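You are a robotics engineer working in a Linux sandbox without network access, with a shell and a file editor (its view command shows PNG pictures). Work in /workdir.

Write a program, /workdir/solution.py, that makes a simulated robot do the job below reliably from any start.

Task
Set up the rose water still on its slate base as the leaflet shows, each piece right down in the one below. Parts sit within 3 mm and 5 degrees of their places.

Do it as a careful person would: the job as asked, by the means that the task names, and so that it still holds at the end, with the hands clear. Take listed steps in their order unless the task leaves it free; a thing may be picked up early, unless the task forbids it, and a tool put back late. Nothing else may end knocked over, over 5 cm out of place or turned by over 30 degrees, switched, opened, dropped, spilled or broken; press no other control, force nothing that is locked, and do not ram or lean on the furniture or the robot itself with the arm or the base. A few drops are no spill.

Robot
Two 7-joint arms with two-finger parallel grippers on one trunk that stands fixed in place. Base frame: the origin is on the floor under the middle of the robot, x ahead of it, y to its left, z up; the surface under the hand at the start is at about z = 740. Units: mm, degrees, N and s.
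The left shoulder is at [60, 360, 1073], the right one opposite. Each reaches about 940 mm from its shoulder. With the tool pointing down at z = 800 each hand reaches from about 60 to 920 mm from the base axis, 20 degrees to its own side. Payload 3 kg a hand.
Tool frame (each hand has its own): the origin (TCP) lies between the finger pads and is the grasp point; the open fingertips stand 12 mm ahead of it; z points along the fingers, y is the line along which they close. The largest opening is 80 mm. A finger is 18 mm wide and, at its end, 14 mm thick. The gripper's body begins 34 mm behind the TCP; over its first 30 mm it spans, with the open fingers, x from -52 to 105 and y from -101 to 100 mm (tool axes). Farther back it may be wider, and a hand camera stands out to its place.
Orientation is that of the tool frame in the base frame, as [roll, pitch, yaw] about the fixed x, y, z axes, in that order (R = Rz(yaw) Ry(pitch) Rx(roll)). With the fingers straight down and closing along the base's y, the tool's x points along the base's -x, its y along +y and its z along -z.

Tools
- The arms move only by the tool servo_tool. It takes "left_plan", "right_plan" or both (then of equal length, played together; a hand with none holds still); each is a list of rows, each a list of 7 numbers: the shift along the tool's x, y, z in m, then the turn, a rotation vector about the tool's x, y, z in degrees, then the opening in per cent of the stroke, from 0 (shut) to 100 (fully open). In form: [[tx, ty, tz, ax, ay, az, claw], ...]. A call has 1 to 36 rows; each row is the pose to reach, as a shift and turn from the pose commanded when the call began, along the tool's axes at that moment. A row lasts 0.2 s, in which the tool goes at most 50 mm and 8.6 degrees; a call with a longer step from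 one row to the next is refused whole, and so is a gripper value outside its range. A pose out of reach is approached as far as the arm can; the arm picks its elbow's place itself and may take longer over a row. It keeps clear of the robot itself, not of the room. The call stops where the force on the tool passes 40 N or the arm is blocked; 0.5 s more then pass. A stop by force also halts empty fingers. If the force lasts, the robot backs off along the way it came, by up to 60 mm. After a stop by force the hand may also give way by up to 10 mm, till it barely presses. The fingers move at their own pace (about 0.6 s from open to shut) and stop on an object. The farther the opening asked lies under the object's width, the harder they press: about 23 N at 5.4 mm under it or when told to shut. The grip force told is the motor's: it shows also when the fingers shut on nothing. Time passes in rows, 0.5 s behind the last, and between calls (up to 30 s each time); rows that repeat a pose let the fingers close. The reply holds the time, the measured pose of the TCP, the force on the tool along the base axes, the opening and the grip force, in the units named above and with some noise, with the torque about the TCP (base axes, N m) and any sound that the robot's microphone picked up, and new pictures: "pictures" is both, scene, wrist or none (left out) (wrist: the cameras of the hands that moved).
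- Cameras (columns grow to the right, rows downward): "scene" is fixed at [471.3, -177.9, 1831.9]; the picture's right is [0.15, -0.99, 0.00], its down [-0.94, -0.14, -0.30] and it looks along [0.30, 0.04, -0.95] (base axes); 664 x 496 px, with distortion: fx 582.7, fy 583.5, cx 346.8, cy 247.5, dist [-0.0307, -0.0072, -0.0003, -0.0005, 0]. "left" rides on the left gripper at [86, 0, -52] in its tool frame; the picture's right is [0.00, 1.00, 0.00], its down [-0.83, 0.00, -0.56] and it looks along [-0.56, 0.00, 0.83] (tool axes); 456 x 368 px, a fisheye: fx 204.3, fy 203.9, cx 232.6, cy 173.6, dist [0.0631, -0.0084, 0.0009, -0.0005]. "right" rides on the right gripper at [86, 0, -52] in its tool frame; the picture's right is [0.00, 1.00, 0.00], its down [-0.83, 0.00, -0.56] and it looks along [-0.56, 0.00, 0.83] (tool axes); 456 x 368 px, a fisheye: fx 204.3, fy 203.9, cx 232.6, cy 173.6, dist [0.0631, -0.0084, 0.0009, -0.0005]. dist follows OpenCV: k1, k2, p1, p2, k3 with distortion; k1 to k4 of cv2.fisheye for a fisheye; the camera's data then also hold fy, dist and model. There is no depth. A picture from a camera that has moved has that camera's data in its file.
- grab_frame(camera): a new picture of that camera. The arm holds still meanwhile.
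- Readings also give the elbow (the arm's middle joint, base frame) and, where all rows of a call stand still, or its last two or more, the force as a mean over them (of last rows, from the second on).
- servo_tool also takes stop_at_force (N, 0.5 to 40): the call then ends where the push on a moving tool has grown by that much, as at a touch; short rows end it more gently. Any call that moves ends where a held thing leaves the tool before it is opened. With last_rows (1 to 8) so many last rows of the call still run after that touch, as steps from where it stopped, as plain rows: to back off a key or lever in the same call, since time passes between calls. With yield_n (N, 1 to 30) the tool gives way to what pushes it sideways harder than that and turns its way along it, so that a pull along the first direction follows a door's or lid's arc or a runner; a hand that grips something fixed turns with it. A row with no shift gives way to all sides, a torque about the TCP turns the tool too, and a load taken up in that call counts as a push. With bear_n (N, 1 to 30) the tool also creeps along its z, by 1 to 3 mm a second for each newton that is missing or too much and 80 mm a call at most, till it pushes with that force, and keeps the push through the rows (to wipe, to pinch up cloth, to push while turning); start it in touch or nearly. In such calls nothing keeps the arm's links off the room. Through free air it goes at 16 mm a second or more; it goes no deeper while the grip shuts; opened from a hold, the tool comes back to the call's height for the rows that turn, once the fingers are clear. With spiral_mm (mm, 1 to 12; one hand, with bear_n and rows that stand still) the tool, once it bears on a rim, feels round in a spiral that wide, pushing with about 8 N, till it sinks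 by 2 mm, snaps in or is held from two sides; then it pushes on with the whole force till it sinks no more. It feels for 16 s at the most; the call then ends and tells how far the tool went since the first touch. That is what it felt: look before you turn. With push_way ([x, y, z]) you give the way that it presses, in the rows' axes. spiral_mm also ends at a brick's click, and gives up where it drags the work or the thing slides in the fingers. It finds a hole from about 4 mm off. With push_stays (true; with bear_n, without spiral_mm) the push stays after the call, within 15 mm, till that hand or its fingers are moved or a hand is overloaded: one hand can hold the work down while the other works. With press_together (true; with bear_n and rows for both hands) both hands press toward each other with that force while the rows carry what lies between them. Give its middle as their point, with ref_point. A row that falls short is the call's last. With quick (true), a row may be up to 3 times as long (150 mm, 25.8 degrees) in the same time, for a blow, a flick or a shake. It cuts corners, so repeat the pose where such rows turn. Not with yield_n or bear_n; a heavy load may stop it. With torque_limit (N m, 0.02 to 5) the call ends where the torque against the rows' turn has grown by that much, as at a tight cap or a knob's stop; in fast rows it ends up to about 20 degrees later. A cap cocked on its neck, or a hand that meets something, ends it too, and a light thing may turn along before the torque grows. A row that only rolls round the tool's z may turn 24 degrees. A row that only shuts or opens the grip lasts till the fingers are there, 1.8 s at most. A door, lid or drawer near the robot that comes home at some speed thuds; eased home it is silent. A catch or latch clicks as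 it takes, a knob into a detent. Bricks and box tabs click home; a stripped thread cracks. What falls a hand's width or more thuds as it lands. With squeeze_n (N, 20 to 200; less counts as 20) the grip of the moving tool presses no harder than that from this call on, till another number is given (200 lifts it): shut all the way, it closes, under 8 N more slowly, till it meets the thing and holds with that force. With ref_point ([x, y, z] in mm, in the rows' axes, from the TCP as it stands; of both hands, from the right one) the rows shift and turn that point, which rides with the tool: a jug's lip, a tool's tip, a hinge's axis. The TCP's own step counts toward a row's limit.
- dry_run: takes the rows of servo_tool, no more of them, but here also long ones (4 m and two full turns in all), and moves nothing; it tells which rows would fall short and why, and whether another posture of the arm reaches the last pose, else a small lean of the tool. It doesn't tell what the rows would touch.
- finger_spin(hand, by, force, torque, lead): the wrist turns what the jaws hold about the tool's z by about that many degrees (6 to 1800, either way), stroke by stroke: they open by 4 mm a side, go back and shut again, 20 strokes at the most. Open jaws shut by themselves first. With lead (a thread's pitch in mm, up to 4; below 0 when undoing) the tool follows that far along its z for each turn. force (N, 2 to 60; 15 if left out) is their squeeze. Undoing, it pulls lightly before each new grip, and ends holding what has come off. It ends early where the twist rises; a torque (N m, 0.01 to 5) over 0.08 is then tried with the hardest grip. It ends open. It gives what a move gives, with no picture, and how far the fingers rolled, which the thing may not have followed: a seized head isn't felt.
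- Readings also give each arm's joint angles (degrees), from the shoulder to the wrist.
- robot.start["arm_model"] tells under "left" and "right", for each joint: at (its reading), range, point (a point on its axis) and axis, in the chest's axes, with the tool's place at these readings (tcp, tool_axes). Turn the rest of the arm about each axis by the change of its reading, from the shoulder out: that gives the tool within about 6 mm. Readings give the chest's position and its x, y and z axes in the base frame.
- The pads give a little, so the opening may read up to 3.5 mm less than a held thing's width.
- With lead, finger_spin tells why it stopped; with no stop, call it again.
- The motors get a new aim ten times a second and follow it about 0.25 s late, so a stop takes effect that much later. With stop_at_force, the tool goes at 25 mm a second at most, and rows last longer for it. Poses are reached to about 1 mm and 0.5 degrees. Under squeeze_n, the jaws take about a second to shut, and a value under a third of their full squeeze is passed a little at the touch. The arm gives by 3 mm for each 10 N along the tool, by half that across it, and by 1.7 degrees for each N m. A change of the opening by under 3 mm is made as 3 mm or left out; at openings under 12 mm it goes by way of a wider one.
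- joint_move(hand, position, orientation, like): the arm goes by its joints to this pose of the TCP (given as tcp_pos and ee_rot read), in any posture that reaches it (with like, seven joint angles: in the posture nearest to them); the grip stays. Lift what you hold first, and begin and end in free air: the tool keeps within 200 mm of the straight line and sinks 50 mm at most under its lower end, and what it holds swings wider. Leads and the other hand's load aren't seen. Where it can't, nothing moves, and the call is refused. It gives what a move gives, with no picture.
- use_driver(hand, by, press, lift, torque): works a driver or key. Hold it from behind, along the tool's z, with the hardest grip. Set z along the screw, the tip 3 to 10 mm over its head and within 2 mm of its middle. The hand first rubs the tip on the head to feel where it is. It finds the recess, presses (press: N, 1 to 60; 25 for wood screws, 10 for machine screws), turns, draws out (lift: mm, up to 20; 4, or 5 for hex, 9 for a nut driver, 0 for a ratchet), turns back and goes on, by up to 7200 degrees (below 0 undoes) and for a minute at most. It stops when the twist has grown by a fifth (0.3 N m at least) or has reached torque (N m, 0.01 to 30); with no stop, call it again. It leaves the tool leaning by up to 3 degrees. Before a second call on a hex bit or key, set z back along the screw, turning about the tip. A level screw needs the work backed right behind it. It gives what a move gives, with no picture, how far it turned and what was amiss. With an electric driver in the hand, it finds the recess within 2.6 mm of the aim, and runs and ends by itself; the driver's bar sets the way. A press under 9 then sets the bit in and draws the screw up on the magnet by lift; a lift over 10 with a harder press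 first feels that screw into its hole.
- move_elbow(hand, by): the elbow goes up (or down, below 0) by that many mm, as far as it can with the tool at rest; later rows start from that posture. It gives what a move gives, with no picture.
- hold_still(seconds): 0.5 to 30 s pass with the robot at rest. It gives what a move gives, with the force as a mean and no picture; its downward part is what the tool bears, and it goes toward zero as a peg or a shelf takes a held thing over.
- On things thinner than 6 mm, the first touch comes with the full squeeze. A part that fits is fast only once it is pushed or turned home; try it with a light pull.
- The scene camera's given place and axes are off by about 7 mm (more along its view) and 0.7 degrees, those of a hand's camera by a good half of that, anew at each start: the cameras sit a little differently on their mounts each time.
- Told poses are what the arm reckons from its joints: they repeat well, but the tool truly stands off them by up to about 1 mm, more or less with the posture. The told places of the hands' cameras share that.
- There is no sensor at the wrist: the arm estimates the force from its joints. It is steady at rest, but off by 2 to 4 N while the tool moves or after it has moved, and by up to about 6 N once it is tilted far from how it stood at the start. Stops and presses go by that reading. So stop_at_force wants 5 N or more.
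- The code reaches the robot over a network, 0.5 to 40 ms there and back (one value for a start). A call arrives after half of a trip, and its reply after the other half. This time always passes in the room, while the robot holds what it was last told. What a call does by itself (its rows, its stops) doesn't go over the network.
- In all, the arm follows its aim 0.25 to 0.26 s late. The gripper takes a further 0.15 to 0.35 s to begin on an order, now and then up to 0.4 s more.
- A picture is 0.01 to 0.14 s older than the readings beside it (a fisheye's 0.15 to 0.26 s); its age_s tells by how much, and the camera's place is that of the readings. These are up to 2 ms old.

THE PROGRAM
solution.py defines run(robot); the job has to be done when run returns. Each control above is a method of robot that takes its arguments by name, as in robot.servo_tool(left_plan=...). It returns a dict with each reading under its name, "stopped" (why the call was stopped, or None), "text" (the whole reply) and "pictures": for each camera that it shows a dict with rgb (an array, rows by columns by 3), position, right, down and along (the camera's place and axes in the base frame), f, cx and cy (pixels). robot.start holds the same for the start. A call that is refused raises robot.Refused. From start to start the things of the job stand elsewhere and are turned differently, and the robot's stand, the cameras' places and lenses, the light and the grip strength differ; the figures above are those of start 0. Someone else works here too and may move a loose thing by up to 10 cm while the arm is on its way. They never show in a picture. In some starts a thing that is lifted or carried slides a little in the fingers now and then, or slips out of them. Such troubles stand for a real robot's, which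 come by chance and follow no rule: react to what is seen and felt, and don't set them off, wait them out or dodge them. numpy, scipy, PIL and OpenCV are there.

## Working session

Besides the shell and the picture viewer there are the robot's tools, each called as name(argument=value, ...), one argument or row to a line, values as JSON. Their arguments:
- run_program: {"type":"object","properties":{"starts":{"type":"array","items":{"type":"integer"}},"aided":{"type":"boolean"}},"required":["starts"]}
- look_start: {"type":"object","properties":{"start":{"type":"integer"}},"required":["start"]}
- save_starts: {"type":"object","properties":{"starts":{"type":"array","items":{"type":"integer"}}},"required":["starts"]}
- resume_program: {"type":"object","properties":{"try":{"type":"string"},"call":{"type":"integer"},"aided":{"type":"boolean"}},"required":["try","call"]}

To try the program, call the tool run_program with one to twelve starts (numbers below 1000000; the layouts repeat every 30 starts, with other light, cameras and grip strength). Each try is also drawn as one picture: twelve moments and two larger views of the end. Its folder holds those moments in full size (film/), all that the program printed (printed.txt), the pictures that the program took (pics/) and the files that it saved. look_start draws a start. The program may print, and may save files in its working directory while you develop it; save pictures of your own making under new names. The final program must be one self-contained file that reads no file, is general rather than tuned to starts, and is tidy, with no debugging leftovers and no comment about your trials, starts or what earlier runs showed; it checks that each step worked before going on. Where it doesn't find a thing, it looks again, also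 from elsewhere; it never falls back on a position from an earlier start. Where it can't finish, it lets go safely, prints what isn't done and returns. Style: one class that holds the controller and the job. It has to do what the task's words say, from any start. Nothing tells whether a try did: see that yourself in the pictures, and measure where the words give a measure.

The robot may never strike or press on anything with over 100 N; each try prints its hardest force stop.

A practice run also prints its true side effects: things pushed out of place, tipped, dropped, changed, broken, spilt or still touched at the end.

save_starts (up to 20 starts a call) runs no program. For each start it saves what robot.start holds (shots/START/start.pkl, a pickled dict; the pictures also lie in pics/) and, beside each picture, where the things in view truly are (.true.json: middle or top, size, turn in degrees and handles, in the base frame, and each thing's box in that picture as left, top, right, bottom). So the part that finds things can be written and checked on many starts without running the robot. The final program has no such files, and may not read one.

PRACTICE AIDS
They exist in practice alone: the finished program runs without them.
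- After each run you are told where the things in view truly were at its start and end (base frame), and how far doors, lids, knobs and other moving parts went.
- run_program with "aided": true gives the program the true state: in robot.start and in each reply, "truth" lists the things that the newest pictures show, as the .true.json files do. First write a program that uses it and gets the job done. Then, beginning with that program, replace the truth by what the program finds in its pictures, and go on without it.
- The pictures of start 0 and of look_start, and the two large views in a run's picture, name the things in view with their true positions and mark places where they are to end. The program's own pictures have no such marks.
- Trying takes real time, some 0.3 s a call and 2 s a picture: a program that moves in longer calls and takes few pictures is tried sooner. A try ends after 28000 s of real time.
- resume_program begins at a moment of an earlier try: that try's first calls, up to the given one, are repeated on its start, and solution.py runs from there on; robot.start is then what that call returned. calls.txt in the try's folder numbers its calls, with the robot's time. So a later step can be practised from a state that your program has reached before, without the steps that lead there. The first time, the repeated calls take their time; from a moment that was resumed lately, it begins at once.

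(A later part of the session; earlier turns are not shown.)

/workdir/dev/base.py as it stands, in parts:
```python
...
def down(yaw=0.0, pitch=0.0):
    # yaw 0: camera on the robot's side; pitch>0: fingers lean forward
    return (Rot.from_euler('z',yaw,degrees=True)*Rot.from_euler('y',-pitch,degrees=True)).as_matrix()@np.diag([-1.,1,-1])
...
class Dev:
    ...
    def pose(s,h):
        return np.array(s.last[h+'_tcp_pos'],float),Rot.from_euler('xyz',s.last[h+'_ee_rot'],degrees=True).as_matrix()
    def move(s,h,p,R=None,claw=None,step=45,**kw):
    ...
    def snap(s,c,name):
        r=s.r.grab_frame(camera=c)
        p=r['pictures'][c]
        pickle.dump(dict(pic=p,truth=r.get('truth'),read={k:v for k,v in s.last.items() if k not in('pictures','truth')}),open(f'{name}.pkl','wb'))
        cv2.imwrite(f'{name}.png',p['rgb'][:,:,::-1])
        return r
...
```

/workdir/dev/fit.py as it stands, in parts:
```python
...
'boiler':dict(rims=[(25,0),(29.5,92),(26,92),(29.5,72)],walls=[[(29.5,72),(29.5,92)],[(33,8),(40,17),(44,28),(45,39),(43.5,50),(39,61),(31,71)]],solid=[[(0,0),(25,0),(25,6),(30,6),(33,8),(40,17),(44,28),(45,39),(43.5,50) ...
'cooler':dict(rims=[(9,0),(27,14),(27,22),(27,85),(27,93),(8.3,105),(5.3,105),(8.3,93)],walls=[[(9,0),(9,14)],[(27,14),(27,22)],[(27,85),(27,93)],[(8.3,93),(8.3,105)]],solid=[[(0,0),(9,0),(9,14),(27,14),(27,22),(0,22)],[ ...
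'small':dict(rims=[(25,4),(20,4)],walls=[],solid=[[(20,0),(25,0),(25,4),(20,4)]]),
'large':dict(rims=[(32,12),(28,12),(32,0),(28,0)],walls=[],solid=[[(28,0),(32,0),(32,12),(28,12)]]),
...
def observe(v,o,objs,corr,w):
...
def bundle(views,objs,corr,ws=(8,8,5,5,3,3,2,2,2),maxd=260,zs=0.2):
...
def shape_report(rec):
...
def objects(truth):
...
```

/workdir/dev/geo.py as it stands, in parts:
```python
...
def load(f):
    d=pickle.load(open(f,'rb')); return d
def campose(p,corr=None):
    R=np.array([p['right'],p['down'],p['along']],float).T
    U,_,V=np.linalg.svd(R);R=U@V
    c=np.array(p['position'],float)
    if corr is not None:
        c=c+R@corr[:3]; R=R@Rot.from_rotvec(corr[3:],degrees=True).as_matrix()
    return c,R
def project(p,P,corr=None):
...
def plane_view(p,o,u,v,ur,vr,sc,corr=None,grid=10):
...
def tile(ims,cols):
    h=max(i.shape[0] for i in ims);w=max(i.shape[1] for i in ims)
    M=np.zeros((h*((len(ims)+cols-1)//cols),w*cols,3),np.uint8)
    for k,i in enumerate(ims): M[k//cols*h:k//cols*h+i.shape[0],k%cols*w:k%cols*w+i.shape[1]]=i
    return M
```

View /workdir/pics/m.png

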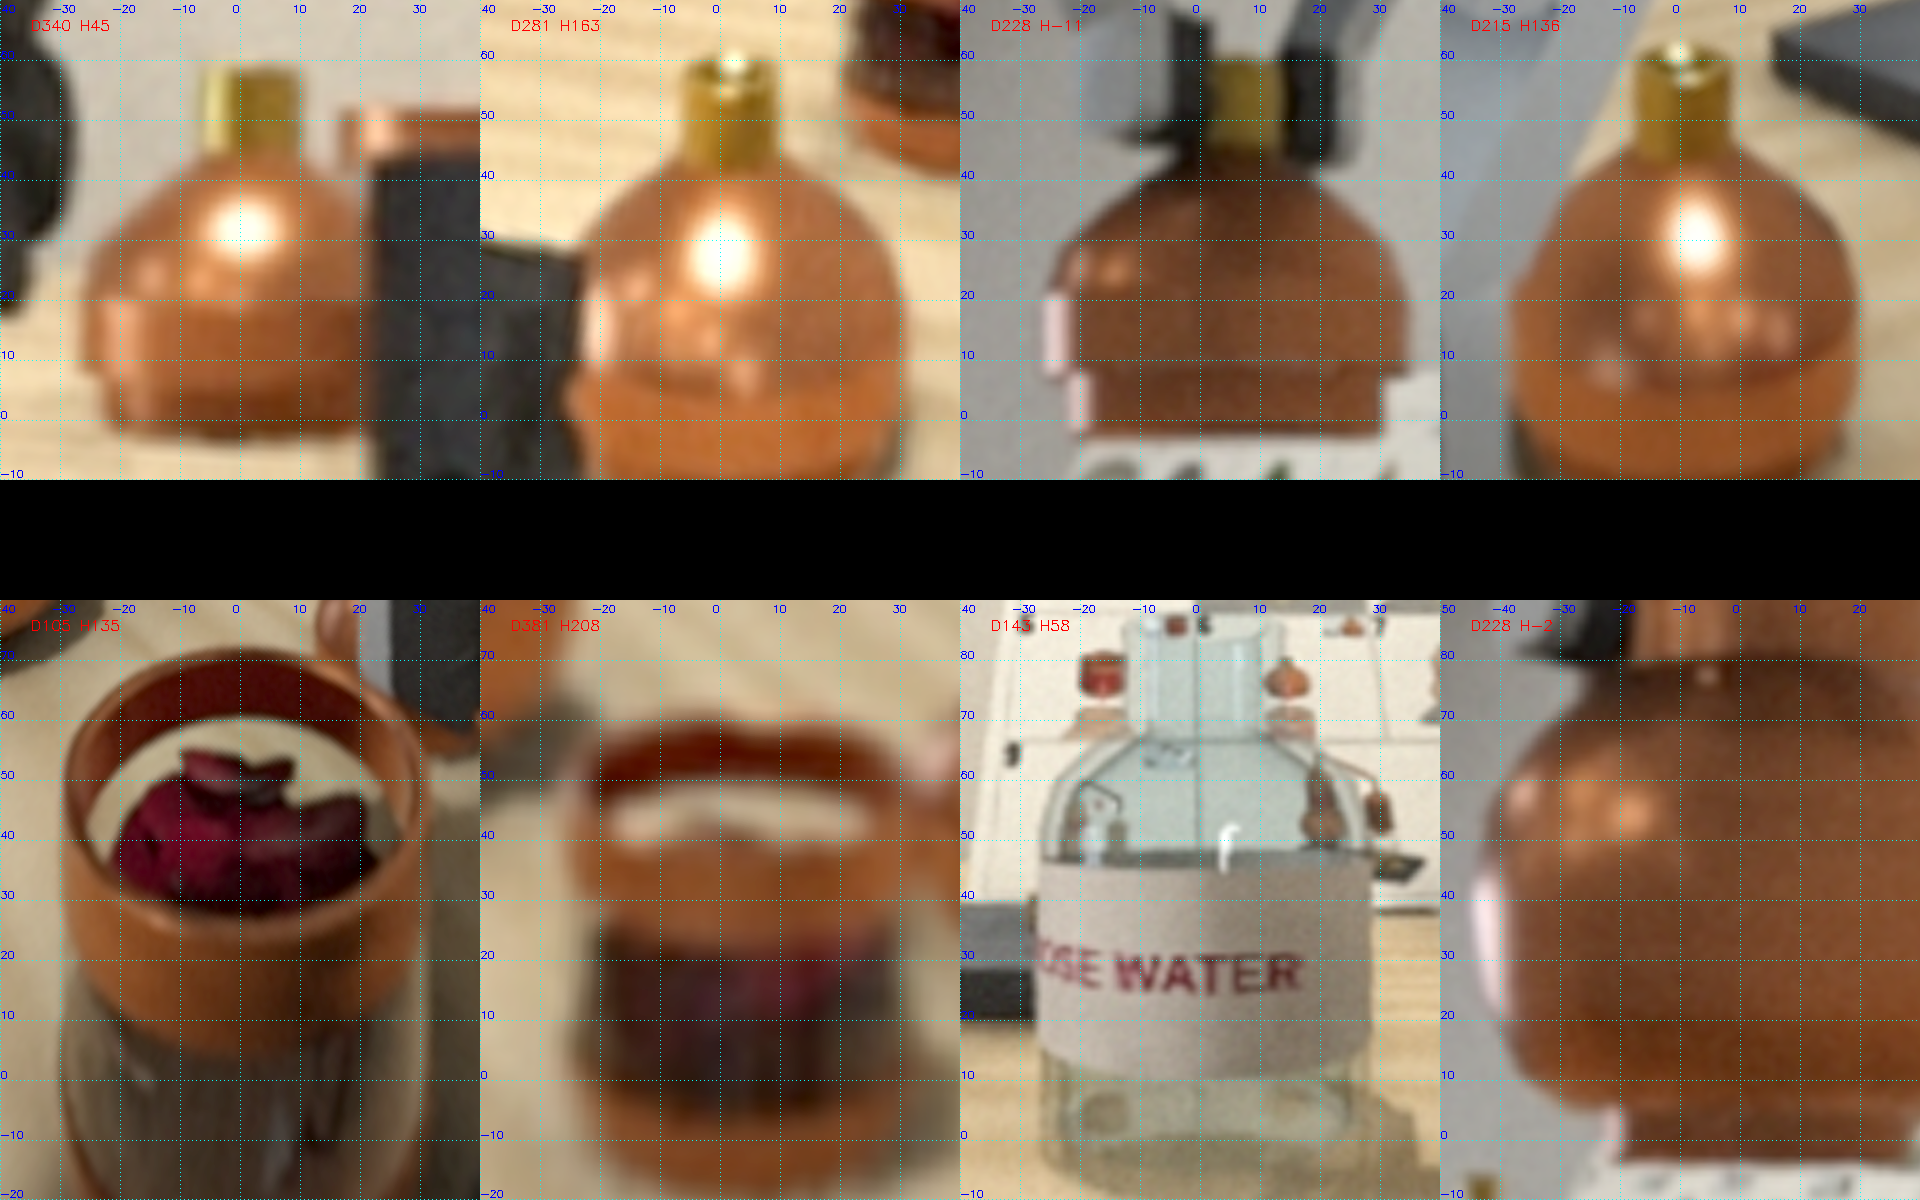

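```bash
cd /workdir/dev; python3 - <<'E'
s=open('fit.py').read()
s=s.replace("'small':dict(","""'onion':dict(rims=[(25.5,0),(29.5,10),(29.5,22),(8.3,60),(5.5,60),(8.3,46)],walls=[[(25.5,0),(25.5,10)],[(29.5,10),(29.5,22)],[(29.3,22),(28.3,27),(25.5,32),(20,38),(14,42.5),(8.5,46)],[(8.3,46),(8.3,60)]],solid=[[(0,0),(25.5,0),(25.5,10),(29.5,10),(29.5,22),(28.3,27),(25.5,32),(20,38),(8.3,46),(8.3,60),(5.5,60),(5.5,46),(0,46)]]),
'petal':dict(rims=[(25.5,0),(29.5,10),(29.5,18),(29.5,44),(29.5,56),(26,56),(26,44)],walls=[[(25.5,0),(25.5,10)],[(29.5,10),(29.5,18)],[(29.5,44),(29.5,56)]],solid=[[(0,0),(25.5,0),(25.5,10),(29.5,10),(29.5,18),(23,18),(23,36),(0,36)],[(26,44),(29.5,44),(29.5,56),(26,56)]]),
'bottle':dict(rims=[(27,0),(27.2,15),(27.2,48),(13.3,85),(10,85)],walls=[[(27,1),(27,52)],[(27,52),(24,60),(13,68)],[(12.3,68),(12.3,82)]],solid=[[(26,15),(27.2,15),(27.2,48),(26,48)]]),
'small':dict(""")
s=s.replace("(27,85),(27,93)","(27,84),(27,92)").replace("(8.3,93)","(8.3,92)").replace("(0,85)","(0,84)").replace("(5.3,93),(0,93)","(5.3,92),(0,92)")
open('fit.py','w').write(s)
E
cat > a4.py <<'E'
from fit import *
R='../runs/006_start9/';R4='../runs/005_start4/'
c4,c9=pickle.load(open('corr.pkl','rb'))
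V={f'{t}_{k}':load(R+f'{t}_{k}.pkl') for t in('sleeve','petal','boiler','onion','tea') for k in range(3)}
O=objects(V['sleeve_0']['truth'])
c9,rec=bundle(list(V.values()),O,c9,ws=(4,3,3,2,2))
V4={f'{t}_{k}':load(R4+f'{t}_{k}.pkl') for t in('sleeve','cooler','boiler','bottle') for k in('top','obl','side')}
for n in('onion_top','onion_obl'):V4[n]=load(R4+n+'.pkl')
O4=objects(V4['sleeve_top']['truth'])
c4,rec4=bundle(list(V4.values()),O4,c4,ws=(4,3,3,2,2))
shape_report([r for r in rec+rec4 if r[0] in('onion','petal','bottle','cooler')])
W={n:dict(load(R+n+'.pkl'),h='right') for n in('pipe_0','pipe1_0','pipe1_1','pipe1_2','large_0','large_1')}
O=objects(W['large_0']['truth'])
for o in O:o['skip']=o['m'] not in('small','large','cooler')
cr,rec=bundle(list(W.values()),O,np.zeros(6),ws=(12,12,8,8,5,5,3,3,2,2))
for o in O:print(o['m'],o['p']-o['p0'],end=' ')
a=np.radians(-98);u=[np.cos(a),np.sin(a),0];v=[-np.sin(a),np.cos(a),0]
ims=[plane_view(W['pipe_0']['pic'],(750,-218,740),u,[0,0,1],(-90,90),(-5,125),5,cr),plane_view(W['pipe1_0']['pic'],(750,-218,815),u,v,(-90,90),(-65,65),5,cr)]
a=np.radians(-109);u=[np.cos(a),np.sin(a),0]
ims.append(plane_view(load(R4+'pipe_side.pkl')['pic'],(776,-137,740),u,[0,0,1],(-90,90),(-5,125),5))
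ims.append(tile([cv2.resize(W[n]['pic']['rgb'][::-1,::-1,::-1],None,fx=.95,fy=.88) for n in('pipe1_0','pipe1_1','pipe1_2','large_0')],2))
cv2.imwrite('../pics/m.png',tile(ims,2))
E
python3 a4.py
```

```text
corr [-2.82  3.3   5.64  0.12  0.1   0.12] mad 0.5859315395355225
corr [ 4.76  3.81  1.4  -0.15  0.18 -0.45] mad 0.5679866075515747
bottle rim [27  0] -> [-0.46  0.97] n 586 w 0.26
bottle rim [27.2 15. ] -> [0.02 0.24] n 340 w 0.21
bottle rim [27.2 48. ] -> [-0.15 -0.52] n 544 w 0.46
bottle rim [13.3 85. ] -> [0.27 0.22] n 188 w 0.29
bottle rim [10 85] -> [0.18 0.24] n 140 w 0.24
bottle wall [27.  26.5] -> [0.07] n 360 w 0.42
bottle wall [25.5 56. ] -> [0.2] n 45 w 0.31
bottle wall [18.5 64. ] -> [0.19] n 30 w 0.33
bottle wall [12.3 75. ] -> [-0.03] n 67 w 0.36
cooler rim [9 0] -> [-0.54  0.31] n 39 w 0.18
cooler rim [27 14] -> [-0.6   0.06] n 258 w 0.27
cooler rim [27 22] -> [-0.03  1.  ] n 471 w 0.34
cooler rim [27 84] -> [-0.01  0.15] n 216 w 0.46
cooler rim [27 92] -> [-0.01 -0.63] n 375 w 0.57
cooler rim [  8.3 105. ] -> [0.17 0.03] n 128 w 0.44
cooler rim [  5.3 105. ] -> [0.48 0.17] n 96 w 0.31
cooler rim [ 8.3 92. ] -> [-0.04 -0.54] n 64 w 0.35
cooler wall [9. 7.] -> [-0.42] n 14 w 0.28
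cooler wall [27. 18.] -> [-0.35] n 48 w 0.38
cooler wall [27. 88.] -> [-0.06] n 30 w 0.64
cooler wall [ 8.3 98.5] -> [0.07] n 66 w 0.33
onion rim [25.5  0. ] -> [0.05 1.07] n 123 w 0.27
onion rim [29.5 10. ] -> [-0.01 -0.15] n 244 w 0.39
onion rim [29.5 22. ] -> [-0.02  0.04] n 506 w 0.37
onion rim [ 8.3 60. ] -> [-0.03 -0.38] n 178 w 0.45
onion rim [ 5.5 60. ] -> [0.65 0.54] n 141 w 0.34
onion rim [ 8.3 46. ] -> [-0.04  0.38] n 94 w 0.36
onion wall [29.5 16. ] -> [-0.33] n 56 w 0.49
onion wall [28.8 24.5] -> [-0.19] n 39 w 0.49
onion wall [26.9 29.5] -> [-0.13] n 25 w 0.52
onion wall [22.75 35.  ] -> [-0.76] n 24 w 0.69
onion wall [17.   40.25] -> [-0.7] n 15 w 0.78
onion wall [ 8.3 53. ] -> [-0.24] n 91 w 0.48
petal rim [25.5  0. ] -> [-0.35  0.75] n 148 w 0.30
petal rim [29.5 10. ] -> [-0.6  -0.77] n 289 w 0.32
petal rim [29.5 18. ] -> [-0.23 -0.65] n 515 w 0.26
petal rim [29.5 44. ] -> [-0.37 -1.61] n 250 w 0.41
petal rim [29.5 56. ] -> [-0.09  0.14] n 578 w 0.41
petal rim [26 56] -> [ 0.32 -0.53] n 525 w 0.42
petal rim [26 44] -> [ 0.53 -1.22] n 338 w 0.47
petal wall [25.5  5. ] -> [0.09] n 1 w 0.08
petal wall [29.5 14. ] -> [-0.48] n 54 w 0.41
petal wall [29.5 50. ] -> [-0.44] n 53 w 0.50
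corr [ 4.28  3.97  5.35  0.01 -0.11  0.28] mad 0.6495695114135742
small [-0.13  0.42  0.01] large [-0.3   0.93 -0.01] tea [0. 0. 0.] sleeve [0. 0. 0.] boiler [0. 0. 0.] petal [0. 0. 0.] onion [0. 0. 0.] bottle [0. 0. 0.] cooler [-0.1   0.39  0.  ] 
```

View /workdir/pics/m.png

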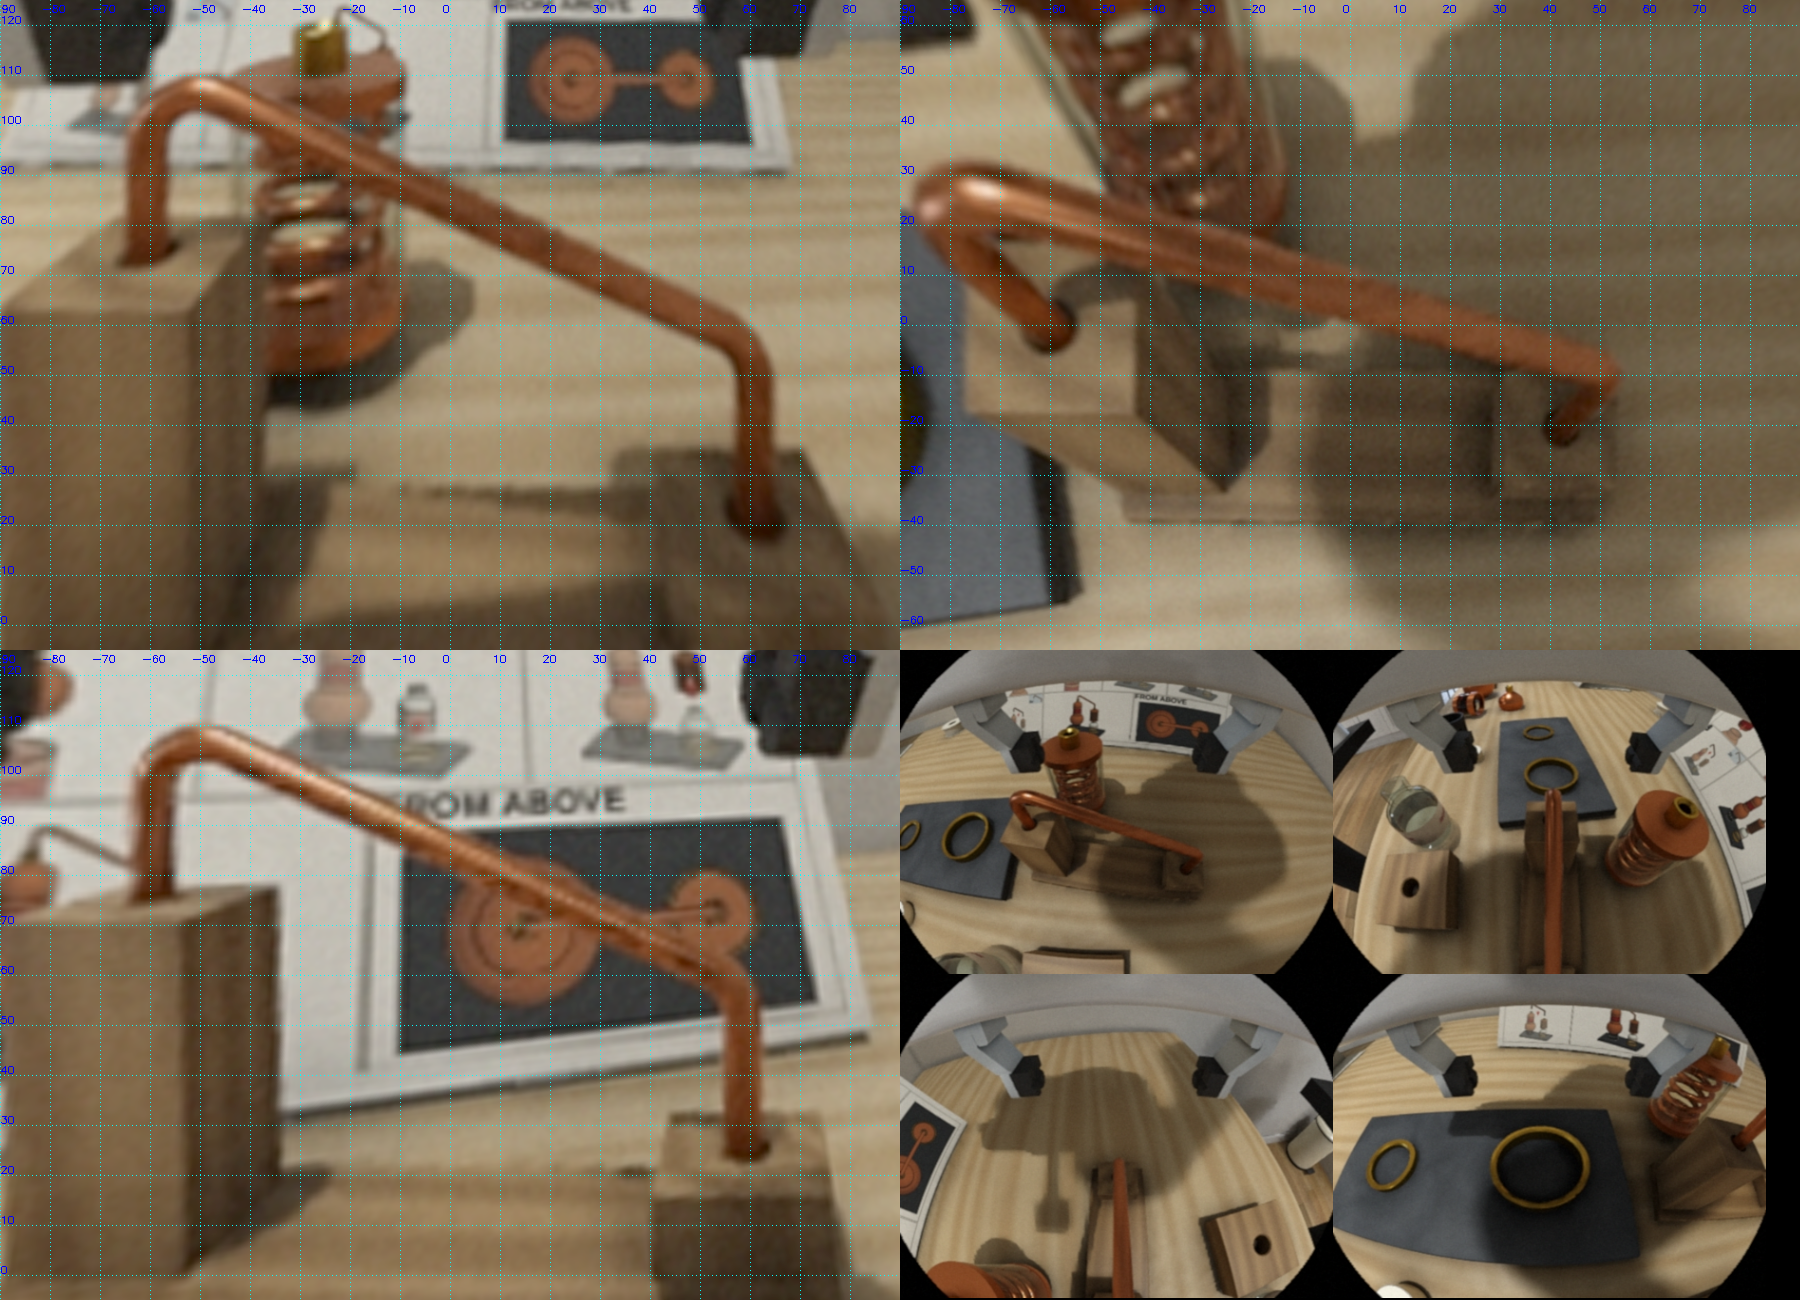

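```bash
cd /workdir; cat dev/base.py > solution.py; cat >> solution.py <<'E'
def run(robot):
    np.set_printoptions(precision=2,suppress=True)
    d=Dev(robot)
    h='right'
    def err(p,R):
        p0,R0=d.pose(h); return p0-p, Rot.from_matrix(R0@R.T).as_rotvec(degrees=True)
    d.move('left',[500,400,1050],down())
    d.move(h,[600,-150,950],down())
    for k,(p,R) in enumerate((([790,-60,850],down(20,10)),([760,-60,850],down(70,0)),([780,-60,850],down(-30,0)))):
        p=np.array(p,float)
        d.move(h,p+[0,0,70],R)
        d.move(h,p,R); print('move',*err(p,R)); d.snap(h,f's{k}_a')
        d.last=robot.hold_still(seconds=0.5); print(' hold',*err(p,R),d.last[h+'_contact_force']); d.snap(h,f's{k}_b')
        d.last=robot.hold_still(seconds=1.5); print(' hold',*err(p,R),d.last[h+'_contact_force']); d.snap(h,f's{k}_c')
        for i in range(2):
            d.move(h,p,R); print(' again',*err(p,R))
        for dp in ([0.5,0,0],[0,0.5,0],[-.3,-.3,0],[0,0,-10],[0,0,-5]):
            p=p+dp; d.move(h,p,R); print(' small',dp,*err(p,R),d.last[h+'_contact_force'])
    print(d.last['text'])
    # drag the slate by its large ring
    c=np.array([863,-39])+67*np.array([np.cos(np.radians(-170)),np.sin(np.radians(-170))])
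    R=down(20,0)
    d.move(h,[*c,850],R); d.move(h,[*c,790],R); d.move(h,[*c,770.5],R,step=5,stop_at_force=8)
    d.claw[h]=0; d.last=robot.servo_tool(right_plan=[[0,0,0,0,0,0,0]]*2); print('ring',d.last['right_finger_gap'],d.last['right_gripper_force'],d.last['right_contact_force'])
    for i in range(1,3):
        r=d.move(h,[c[0]-33*i,c[1]-4*i,770.5],R,step=5); print('drag',r['right_tcp_pos'],r['right_contact_force'],r['right_torque'],r['right_finger_gap'])
    d.claw[h]=100; d.last=robot.servo_tool(right_plan=[[0,0,0,0,0,0,100]]*2)
    d.move(h,[*d.pose(h)[0][:2],950],R)
    d.move(h,[620,-200,1000],down())
    # touch the table with a leaning hand, camera on top
    h='left'
    d.move(h,[700,330,1000],down(-90)); d.move(h,[760,330,1000],down(-179))
    print(robot.dry_run(left_plan=[[0,0,0.1,0,0,0,100],[-0.2,0,0.1,0,0,0,100],[0.25,0,0.1,0,0,0,100]])) 
    d.move(h,[700,330,1000],down(-90)); d.move(h,[600,330,1000],down(0))
E
cat > /tmp/x.py <<'E'
import json
L=json.load(open('/workdir/layouts.json'))
for s in ('16','17','28','15'): print(s,[(n,t['centre'][:2]) for n,t in L[s].items()])
E
python3 /tmp/x.py
```

```text
16 [('slate base', [771.0, -65.0]), ('tea light', [557.0, -23.0]), ('stove sleeve', [610.0, 48.0]), ('copper boiler', [669.0, 266.0]), ('petal column', [676.0, 141.0]), ('onion head', [874.0, 142.0]), ('rose water bottle', [601.0, -117.0]), ('coil cooler', [664.0, -406.0]), ('swan neck pipe', [795.0, -343.0]), ('cooler block', [630.0, -285.0]), ('name plate', [660.0, 400.0]), ('plate block', [660.0, 400.0]), ('pipe rest', [795.0, -342.0])]
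17 [('slate base', [778.0, -83.0]), ('tea light', [586.0, -11.0]), ('stove sleeve', [632.0, 71.0]), ('copper boiler', [667.0, 195.0]), ('petal column', [868.0, 226.0]), ('onion head', [862.0, 140.0]), ('rose water bottle', [623.0, -217.0]), ('coil cooler', [645.0, -319.0]), ('swan neck pipe', [806.0, -357.0]), ('cooler block', [645.0, -319.0]), ('name plate', [660.0, 400.0]), ('pipe rest', [806.0, -356.0]), ('plate block', [660.0, 400.0])]
28 [('slate base', [738.0, -106.0]), ('tea light', [597.0, -58.0]), ('stove sleeve', [592.0, 66.0]), ('copper boiler', [581.0, 189.0]), ('petal column', [811.0, 80.0]), ('onion head', [729.0, 257.0]), ('rose water bottle', [607.0, -147.0]), ('coil cooler', [873.0, -180.0]), ('swan neck pipe', [864.0, -340.0]), ('cooler block', [630.0, -285.0]), ('name plate', [660.0, 400.0]), ('plate block', [660.0, 400.0]), ('rose head', [651.0, 506.0])]
15 [('slate base', [780.0, 2.0]), ('tea light', [668.0, 46.0]), ('stove sleeve', [606.0, 127.0]), ('copper boiler', [709.0, 317.0]), ('petal column', [709.0, 194.0]), ('onion head', [912.0, 174.0]), ('rose water bottle', [654.0, -80.0]), ('coil cooler', [649.0, -284.0]), ('swan neck pipe', [755.0, -283.0]), ('cooler block', [630.0, -185.0]), ('pipe rest', [755.0, -283.0]), ('name plate', [660.0, 500.0]), ('plate block', [660.0, 500.0])]
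```

run_program(
  starts=[0],
  aided=true,
)

```text
start 0: the program ran to its end; ended at 72 s after 58 calls; force stops 0; side effects: none; picture: runs/007_start0/film.png
truly, at the start (base frame, mm): slate base middle [863.0, -39.0, 754.0], turned -170.0 degrees; tea light middle [636.0, -148.0, 748.0], turned -158.0 degrees; stove sleeve middle [747.0, 160.0, 762.0], turned 144.0 degrees; copper boiler middle [627.0, 76.0, 786.0], turned 87.0 degrees; petal column middle [639.0, 222.0, 768.0], turned 140.0 degrees; onion head middle [842.0, 280.0, 770.0], turned 29.0 degrees; rose water bottle middle [614.0, -402.0, 782.0], turned -39.0 degrees; coil cooler middle [719.0, -178.0, 792.0], turned -118.0 degrees; swan neck pipe middle [780.0, -368.0, 802.0], turned -96.0 degrees; cooler block middle [630.0, -285.0, 753.0], turned -90.0 degrees; name plate middle [660.0, 400.0, 765.0], turned -90.0 degrees; plate block middle [660.0, 400.0, 750.0], turned -90.0 degrees; pipe rest middle [780.0, -368.0, 777.0], turned -96.0 degrees; rose head middle [651.0, 506.0, 788.0], turned -50.0 degrees
truly, at the end (base frame, mm): slate base middle [802.0, -47.0, 754.0], turned -172.0 degrees; tea light middle [636.0, -148.0, 748.0], turned -158.0 degrees; stove sleeve middle [747.0, 160.0, 762.0], turned 144.0 degrees; copper boiler middle [627.0, 76.0, 786.0], turned 87.0 degrees; petal column middle [639.0, 222.0, 768.0], turned 140.0 degrees; onion head middle [842.0, 280.0, 770.0], turned 29.0 degrees; rose water bottle middle [614.0, -402.0, 782.0], turned -39.0 degrees; coil cooler middle [719.0, -178.0, 792.0], turned -118.0 degrees; swan neck pipe middle [780.0, -368.0, 802.0], turned -96.0 degrees; name plate middle [660.0, 400.0, 765.0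], turned -90.0 degrees; cooler block middle [630.0, -285.0, 753.0], turned -90.0 degrees; rose head middle [651.0, 506.0, 788.0], turned -50.0 degrees; plate block middle [660.0, 400.0, 750.0], turned -90.0 degrees; glass dome middle [800.0, 455.0, 822.0], turned -90.0 degrees; rose block middle [650.0, 505.0, 755.0], turned -90.0 degrees; pipe rest middle [780.0, -368.0, 777.0], turned -96.0 degrees
clear posture reaches the last pose from here)', 'left hand would fall short': 'row 3 (row 3: the arm is stretched; short by 144.0 mm and 0.0 degrees; no clear posture reaches the last pose from here)', 'truth': [{'name': 'slate base', 'centre': [802.0, -47.0, 754.0], 'size': [250.0, 130.0, 28.0], 'yaw': -172.0, 'tilt': 0, 'foot_top_z': [740.0, 768.0]}, {'name': 'tea light', 'centre': [636.0, -148.0, 748.0], 'size': [38.0, 38.0, 16.0], 'yaw': -158.0, 'tilt': 0, 'foot_top_z': [740.0, 756.0]}, {'name': 'stove sleeve', 'centre': [747.0, 160.0, 762.0], 'size': [58.0, 58.0, 45.0], 'yaw': 144.0, 'tilt': 0, 'foot_top_z': [740.0, 785.0]}, {'name': 'copper boiler', 'centre': [627.0, 76.0, 786.0], 'size': [92.0, 90.0, 92.0], 'yaw': 87.0, 'tilt': 0, 'foot_top_z': [740.0, 832.0]}, {'name': 'petal column', 'centre': [639.0, 222.0, 768.0], 'size': [59.0, 59.0, 56.0], 'yaw': 140.0, 'tilt': 0, 'foot_top_z': [740.0, 796.0]}, {'name': 'onion head', 'centre': [842.0, 280.0, 770.0], 'size': [59.0, 59.0, 60.0], 'yaw': 29.0, 'tilt': 0, 'foot_top_z': [740.0, 800.0]}, {'name': 'rose water bottle', 'centre': [614.0, -402.0, 782.0], 'size': [54.0, 54.0, 85.0], 'yaw': -39.0, 'tilt': 0, 'foot_top_z': [740.0, 825.0]}, {'name': 'coil cooler', 'centre': [719.0, -178.0, 792.0], 'size': [54.0, 54.0, 105.0], 'yaw': -118.0, 'tilt': 0, 'foot_top_z': [740.0, 845.0]}, {'name': 'swan neck pipe', 'centre': [780.0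, -368.0, 802.0], 'size': [130.0, 8.0, 100.0], 'yaw': -96.0, 'tilt': 0, 'foot_top_z': [752.0, 852.0]}, {'name': 'glass dome', 'centre': [800.0, 455.0, 822.0], 'size': [96.0, 96.0, 165.0], 'yaw': -90.0, 'tilt': 0, 'foot_top_z': [740.0, 905.0]}, {'name': 'cooler block', 'centre': [630.0, -285.0, 753.0], 'size': [75.0, 75.0, 26.0], 'yaw': -90.0, 'tilt': 0, 'foot_top_z': [740.0, 766.0]}, {'name': 'name plate', 'centre': [660.0, 400.0, 765.0], 'size': [40.0, 3.0, 27.0], 'yaw': -90.0, 'tilt': 0, 'foot_top_z': [752.0, 779.0]}, {'name': 'plate block', 'centre': [660.0, 400.0, 750.0], 'size': [70.0, 50.0, 20.0], 'yaw': -90.0, 'tilt': 0, 'foot_top_z': [740.0, 760.0]}, {'name': 'rose head', 'centre': [651.0, 506.0, 788.0], 'size': [43.0, 43.0, 85.0], 'yaw': -50.0, 'tilt': 2, 'foot_top_z': [744.0, 831.0]}, {'name': 'rose block', 'centre': [650.0, 505.0, 755.0], 'size': [60.0, 60.0, 30.0], 'yaw': -90.0, 'tilt': 0, 'foot_top_z': [740.0, 770.0]}, {'name': 'pipe rest', 'centre': [780.0, -368.0, 777.0], 'size': [156.0, 50.0, 75.0], 'yaw': -96.0, 'tilt': 0, 'foot_top_z': [740.0, 815.0]}], 'pictures': {}}
```

```bash
cd /workdir; cat runs/*_start0/printed.txt | cut -c1-900 | head -70
```

```text
move [0.3 0.2 0.5] [0.09 0.03 0.12]
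 hold [0.3 0.2 0.6] [0.09 0.03 0.12] [-1.7, -1.5, 0.2]
 hold [0.3 0.2 0.6] [0.09 0.03 0.12] [-1.8, -1.3, -0.1]
 again [ 0.3 -0.1 -0.6] [0.09 0.03 0.12]
 again [0.2 0.3 0.7] [ 0.09  0.03 -0.38]
 small [0.5, 0, 0] [-0.3  0.3 -0.5] [0.09 0.03 0.02] [-1.4, -1.1, 0.1]
 small [0, 0.5, 0] [-0.2 -0.4  1. ] [-0.5  -0.07  0.01] [-0.6, -0.2, -2.7]
 small [-0.3, -0.3, 0] [ 0.2 -0.1 -0.2] [0.09 0.03 0.02] [-1.7, -2.0, -0.1]
 small [0, 0, -10] [ 0.3 -0.2 -0.2] [ 0.03 -0.09  0.1 ] [-1.4, -1.3, -1.3]
 small [0, 0, -5] [-0.8 -0.3 -0.2] [ 0.03 -0.09  0.1 ] [-2.1, -2.3, 1.2]
move [ 0.3 -0.7 -0.3] [-0.29 -0.21 -0.1 ]
 hold [ 0.4 -0.7  0.2] [-0.29 -0.21 -0.2 ] [-1.5, -0.7, 0.3]
 hold [ 0.4 -0.7  0.2] [-0.29 -0.21 -0.2 ] [-1.7, -0.4, 0.4]
 again [0.  0.1 0.4] [ 0.25 -0.2   0.3 ]
 again [ 0.1  0.3 -0.3] [-0.31  0.33 -0.2 ]
 small [0.5, 0, 0] [-0.5  0.2 -0.4] [ 0.25 -0.2  -0.2 ] [-1.0, -1.0, 1.0]
 small [0, 0.5, 0] [ 0.6 -0.4  0.7] [-0.34  0.23  0.3 ] [-1.5, -1.4, 2.0]
 small [-0.3, -0.3, 0] [-0.1 -0.2 -0.5] [ 0.25 -0.2  -0.2 ] [-1.3, -1.3, 1.0]
 small [0, 0, -10] [0.1 0.4 0.9] [-0.15  0.16  0.2 ] [-0.1, -0.8, -0.2]
 small [0, 0, -5] [ 0.1  0.4 -1.1] [-0.15  0.16  0.2 ] [-1.2, 0.4, 0.9]
move [-0.4  0.   0.2] [ 0.22 -0.01 -0.1 ]
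 hold [-0.3  0.   0.4] [ 0.22 -0.01 -0.1 ] [-1.0, -0.9, 0.3]
 hold [-0.3  0.   0.4] [ 0.22 -0.01 -0.1 ] [-1.1, -0.8, 0.3]
 again [ 0.5  0.  -0.2] [-0.27 -0.07 -0.1 ]
 again [ 0.5  0.1 -0.1] [-0.27 -0.07 -0.1 ]
 small [0.5, 0, 0] [ 0.  -0.1 -0.1] [ 0.22 -0.01  0.4 ] [-0.5, -1.3, 1.0]
 small [0, 0.5, 0] [ 0.  -0.6  0.9] [ 0.22 -0.01 -0.1 ] [-1.0, -1.5, 0.0]
 small [-0.3, -0.3, 0] [-0.9  0.9 -0.6] [-0.27 -0.07 -0.1 ] [-1.4, -1.1, -0.9]
 small [0, 0, -10] [ 0.  -0.7  0.4] [ 0.31 -0.06 -0.1 ] [0.1, -2.3, 1.2]
 small [0, 0, -5] [-0.1  0.5 -0.4] [-0.27 -0.07  0.4 ] [-0.7, -2.6, -0.3]
time_s: 42.7
left_tcp_pos: [500.4, 400.2, 1050.3]
left_ee_rot: [-180.0, 0.0, 180.0]
left_contact_force: [-1.4, -2.3, 1.1]
left_torque: [0.38, -0.37, 0.06]
left_finger_gap: 80.0
left_gripper_force: 0.1
left_joint angles: [4.2, -16.9, -9.0, 140.0, -3.1, 56.7, -2.7]
left_elbow: [47.1, 374.2, 1399.1]
right_tcp_pos: [780.1, -59.3, 834.6]
right_ee_rot: [-179.8, 0.2, 150.4]
right_contact_force: [-0.7, -2.6, -0.3]
right_torque: [0.08, -0.14, 0.04]
right_finger_gap: 80.0
right_gripper_force: 0.0
right_joint angles: [21.7, 60.9, 1.8, 57.9, -2.1, 61.2, 53.1]
right_elbow: [352.9, -240.9, 1153.9]
right joints allow a turn about the tool's z of: [70.0, -280.0]
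chest position: [0.2, -0.0, 1072.8]
chest axes: [[1.0, 0.0, 0.0], [0.0, 1.0, 0.0], [0.0, 0.0, 1.0]]
ring 61.6 22.3 [-4.8, -3.4, 1.3]
drag [764.7, -54.4, 769.5] [2.5, -1.0, 0.7] [-0.02, -0.13, -0.07] 61.6
drag [731.4, -59.4, 770.7] [5.0, -0.5, -1.6] [0.09, 0.07, -0.13] 61.6
{'stopped': None, 'text': 'left hand would fall short: row 3 (row 3: the arm is stretched; short by 144.0 mm and 0.0 degrees; no clear posture reaches the last pose from here)', 'left hand would fall short': 'row 3 (row 3: the arm is stretched; short by 144.0 mm and 0.0 degrees; no clear posture reaches the last pose from here)', 'truth': [{'name': 'slate base', 'centre': [802.0, -47.0, 754.0], 'size': [250.0, 130.0, 28.0], 'yaw': -172.0, 'tilt': 0, 'foot_top_z': [740.0, 768.0]}, {'name': 'tea light', 'centre': [636.0, -148.0, 748.0], 'size': [38.0, 38.0, 16.0], 'yaw': -158.0, 'tilt': 0, 'foot_top_z': [740.0, 756.0]}, {'name': 'stove sleeve', 'centre': [747.0, 160.0, 762.0], 'size': [58.0, 58.0, 45.0], 'yaw': 144.0, 'tilt': 0, 'foot_top_z': [740.0, 785.0]}, {'name': 'copper boiler', 'centre': [627.0, 76.0, 786.0], 'size': [92.0, 90.0, 92.0], 'yaw': 87.0, 'tilt': 0, 'foot_top_z': [740.0, 
```

```bash
cd /workdir; cat dev/base.py > solution.py; cat >> solution.py <<'E'
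def run(robot):
    d=Dev(robot)
    h='left'
    d.move(h,[640,200,950],down())
    d.move(h,[640,180,870],down(10,8))
    p,R=d.pose(h); rng=np.random.default_rng(1); log=[]
    for k in range(22):
        s=[0.3,0.5,3,10][k%4]
        t=rng.normal(size=3)*s*(k>0); w=rng.normal(size=3)*0.15*(k%3==2)
        row=[*(t/1000),*w,100]
        d.last=robot.servo_tool(left_plan=[[float(v) for v in row]]*2)
        p=p+R@t; R=R@Rot.from_rotvec(w,degrees=True).as_matrix()
        if k%2: d.last=robot.hold_still(seconds=0.5)
        d.snap(h,f'b{k:02d}'); log.append((p,R))
    pickle.dump(log,open('log.pk','wb'))
    d.move(h,[640,200,950],down())
E
```

```text
(no output)
```

run_program(
  starts=[4],
  aided=true,
)

```text
start 4: the program ran to its end; ended at 36 s after 58 calls; force stops 0; side effects: none; picture: runs/008_start4/film.png
truly, at the start (base frame, mm): slate base middle [727.0, 127.0, 754.0], turned -96.0 degrees; tea light middle [877.0, 199.0, 748.0], turned 24.0 degrees; stove sleeve middle [591.0, 233.0, 762.0], turned -45.0 degrees; copper boiler middle [603.0, 345.0, 786.0], turned 79.0 degrees; petal column middle [909.0, 301.0, 768.0], turned 93.0 degrees; onion head middle [777.0, 318.0, 770.0], turned 104.0 degrees; rose water bottle middle [590.0, 41.0, 782.0], turned -25.0 degrees; coil cooler middle [601.0, 135.0, 792.0], turned 3.0 degrees; swan neck pipe middle [776.0, -137.0, 802.0], turned -109.0 degrees; cooler block middle [630.0, -85.0, 753.0], turned -90.0 degrees; pipe rest middle [776.0, -137.0, 777.0], turned -109.0 degrees; name plate middle [660.0, 600.0, 765.0], turned -90.0 degrees; plate block middle [660.0, 600.0, 750.0], turned -90.0 degrees
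truly, at the end (base frame, mm): slate base middle [727.0, 127.0, 754.0], turned -96.0 degrees; tea light middle [877.0, 199.0, 748.0], turned 24.0 degrees; stove sleeve middle [591.0, 233.0, 762.0], turned -45.0 degrees; copper boiler middle [603.0, 345.0, 786.0], turned 79.0 degrees; petal column middle [909.0, 301.0, 768.0], turned 93.0 degrees; onion head middle [777.0, 318.0, 770.0], turned 104.0 degrees; rose water bottle middle [590.0, 41.0, 782.0], turned -25.0 degrees; coil cooler middle [601.0, 135.0, 792.0], turned 3.0 degrees; swan neck pipe middle [776.0, -137.0, 802.0], turned -109.0 degrees; cooler block middle [630.0, -85.0, 753.0], turned -90.0 degrees; pipe rest middle [776.0, -137.0, 777.0], turned -109.0 degrees; leaflet middle [948.0, -61.0, 873.0], turned -89.0 degrees; name plate middle [660.0, 600.0, 765.0], turned -90.0 degrees; plate block middle [660.0, 600.0, 750.0], turned -90.0 degrees
```

```bash
cd /workdir/dev; cat > a5.py <<'E'
from fit import *
import copy,glob
R=sorted(glob.glob('../runs/*_start4'))[-1]+'/'
c4,c9=pickle.load(open('corr.pkl','rb'))
Mt=np.array([[0,1,0],[-0.8274,0,-0.5616],[-0.5616,0,0.8274]]).T
log=pickle.load(open(R+'log.pk','rb'))
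V=[load(R+f'b{k:02d}.pkl') for k in range(22)]
O=objects(V[0]['truth'])
c,_=bundle(V[:8],O,c4,ws=(4,3,2,2),maxd=300)
def solve(v):
    cc=c.copy()
    for w in(4,3,2,2,2):
        A=[];b=[];W=[]
        for o in O:
            if np.linalg.norm(o['p']-v['pic']['position'])>420: continue
            r=observe(v,o,O,cc,w)
            if r is None: continue
            P,uv,n,off,wt,I=r
            A.append(np.stack([((project(v['pic'],P,cc+e*.01)-uv)*n).sum(1)/.01 for e in np.eye(6)],1));b.append(off);W.append(wt)
        A=np.vstack(A);b=np.concatenate(b);W=np.concatenate(W);x=np.zeros(6)
        for it in range(5):
            ww=W/(1+((b-A@x)/(.3*w))**2);x=np.linalg.solve(A.T@(A*ww[:,None]),A.T@(ww*b))
        cc=cc+x
    pc,Rc=campose(v['pic'],cc);Rc=Rc@Rot.from_rotvec(c[3:],degrees=True).as_matrix().T;pc=pc-Rc@c[:3]
    Rt=Rc@Mt.T;return pc-Rt@np.array([86,0,-52.]),Rt
E1=[];E2=[];E3=[]
for v,(p,Rm) in zip(V,log):
    pt,Rt=solve(v);r=v['read'];Rr=Rot.from_euler('xyz',r['left_ee_rot'],degrees=True).as_matrix()
    rv=lambda A,B:Rot.from_matrix(A@B.T).as_rotvec(degrees=True)
    pc,Rc=campose(v['pic']);Rc=Rc@Mt.T
    E1.append(np.r_[pt-p,rv(Rt,Rm)]);E2.append(np.r_[r['left_tcp_pos']-p,rv(Rr,Rm)]);E3.append(np.r_[pt-(pc-Rc@np.array([86,0,-52.])),rv(Rt,Rc)])
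    print(E1[-1],E2[-1])
E1,E2,E3=map(np.array,(E1,E2,E3))
print('true-cmd',E1.std(0));print('told-cmd',E2.std(0));print('true-told',(E1-E2).std(0));print('true-toldcam',E3.std(0))
E
python3 a5.py
```

```text
corr [ 5.4   4.43  1.13 -0.06 -0.04 -0.45] mad 0.3674842491745949
[-0.14 -0.81  0.27  0.17 -0.1  -0.05] [-0.1  0.1  0.1  0.   0.  -0.1]
[-0.38 -1.13  0.38  0.17 -0.09 -0.05] [-0.34 -0.24  0.24  0.    0.   -0.1 ]
[-0.45 -0.57  0.11  0.4  -0.25  0.01] [ 0.23  0.69 -0.1   0.09  0.01 -0.13]
[-0.52 -0.81  0.79  0.37 -0.26  0.03] [-0.06  0.55  0.68  0.09  0.01 -0.13]
[-0.63 -1.12  0.64  0.34 -0.24  0.04] [-0.05  0.06  0.21  0.09  0.01 -0.13]
[-0.45 -1.03  0.44  0.21 -0.28  0.14] [ 0.01  0.4   0.08 -0.13  0.08  0.04]
[-0.4  -0.49  0.99  0.25 -0.32  0.17] [ 0.27  0.89  0.63 -0.13  0.08  0.04]
[-0.49 -0.44  0.83  0.22 -0.29  0.17] [ 0.15  1.08  0.51 -0.11 -0.02  0.04]
[-0.29 -0.7   0.93  0.14 -0.43  0.09] [ 0.36  0.85  0.63 -0.2  -0.15 -0.05]
[-0.72 -0.65  0.45  0.11 -0.42  0.08] [-0.07  0.84  0.25 -0.2  -0.15 -0.05]
[-0.8  -0.56  0.4   0.12 -0.39  0.1 ] [-0.07  0.93  0.25 -0.22 -0.05 -0.05]
[-0.04 -0.28  0.59  0.05 -0.35 -0.05] [ 0.11  0.62  0.37 -0.14 -0.23 -0.09]
[-0.25 -0.53  0.71  0.04 -0.35 -0.06] [-0.1   0.35  0.41 -0.12 -0.32 -0.09]
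[-0.4  -0.43  1.04  0.07 -0.37 -0.05] [-0.25  0.56  0.79 -0.12 -0.32 -0.09]
[-0.04 -0.35  0.49  0.09 -0.46  0.02] [ 0.26  0.66  0.15 -0.12 -0.39 -0.02]
[-0.28 -0.23  0.61  0.07 -0.43  0.01] [-0.02  0.89  0.28 -0.14 -0.29 -0.02]
[-0.27 -0.18  0.2   0.06 -0.45  0.  ] [-0.    0.88 -0.15 -0.12 -0.39 -0.02]
[-0.36 -0.56  0.8   0.13 -0.31 -0.21] [-0.08  0.53  0.45 -0.06 -0.25 -0.24]
[-0.07  0.36  0.22  0.13 -0.25 -0.2 ] [-0.34  1.04  0.11 -0.07 -0.15 -0.24]
[-0.39 -0.45  0.37  0.15 -0.32 -0.21] [-0.03  0.4  -0.12 -0.07 -0.15 -0.24]
[-0.48 -0.71  0.88  0.   -0.29  0.14] [-0.07  0.15  0.5  -0.26 -0.17  0.09]
[-0.24 -0.32  0.27 -0.   -0.26  0.16] [-0.27  0.55 -0.19 -0.26 -0.17  0.09]
true-cmd [0.2  0.33 0.27 0.11 0.1  0.12]
told-cmd [0.18 0.34 0.28 0.1  0.14 0.09]
true-told [0.27 0.26 0.11 0.07 0.11 0.05]
true-toldcam [0.26 0.22 0.14 0.07 0.11 0.05]
```

```bash
cd /workdir; cat dev/base.py > solution.py; cat >> solution.py <<'E'
def run(robot):
    d=Dev(robot)
    T={t['name']:t for t in robot.start['truth']}
    c=np.array(T['slate base']['centre'][:2])
    def snap(h,n):
        d.snap(h,n)
    for h,s in(('left',1),('right',-1)):
        d.move(h,[430,360*s,1080],down())
    for h,s in(('left',1),('right',-1)):
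        for k,(x,y) in enumerate(((640,380),(770,320),(640,150),(750,70))):
            d.move(h,[x,y*s,1000],down(),step=35); snap(h,f'{h}_s{k}')
        S=np.array([60,360*s]);v=c-S;az=np.degrees(np.arctan2(v[1],v[0]));L=np.linalg.norm(v)
        p=S+v/L*min(L,770)
        for k,yaw in enumerate((-75*s,0,75*s)):
            d.move(h,[*p,900],down(az+yaw),step=35); snap(h,f'{h}_c{k}')
        d.move(h,[430,360*s,1080],down())
E
```

```text
(no output)
```

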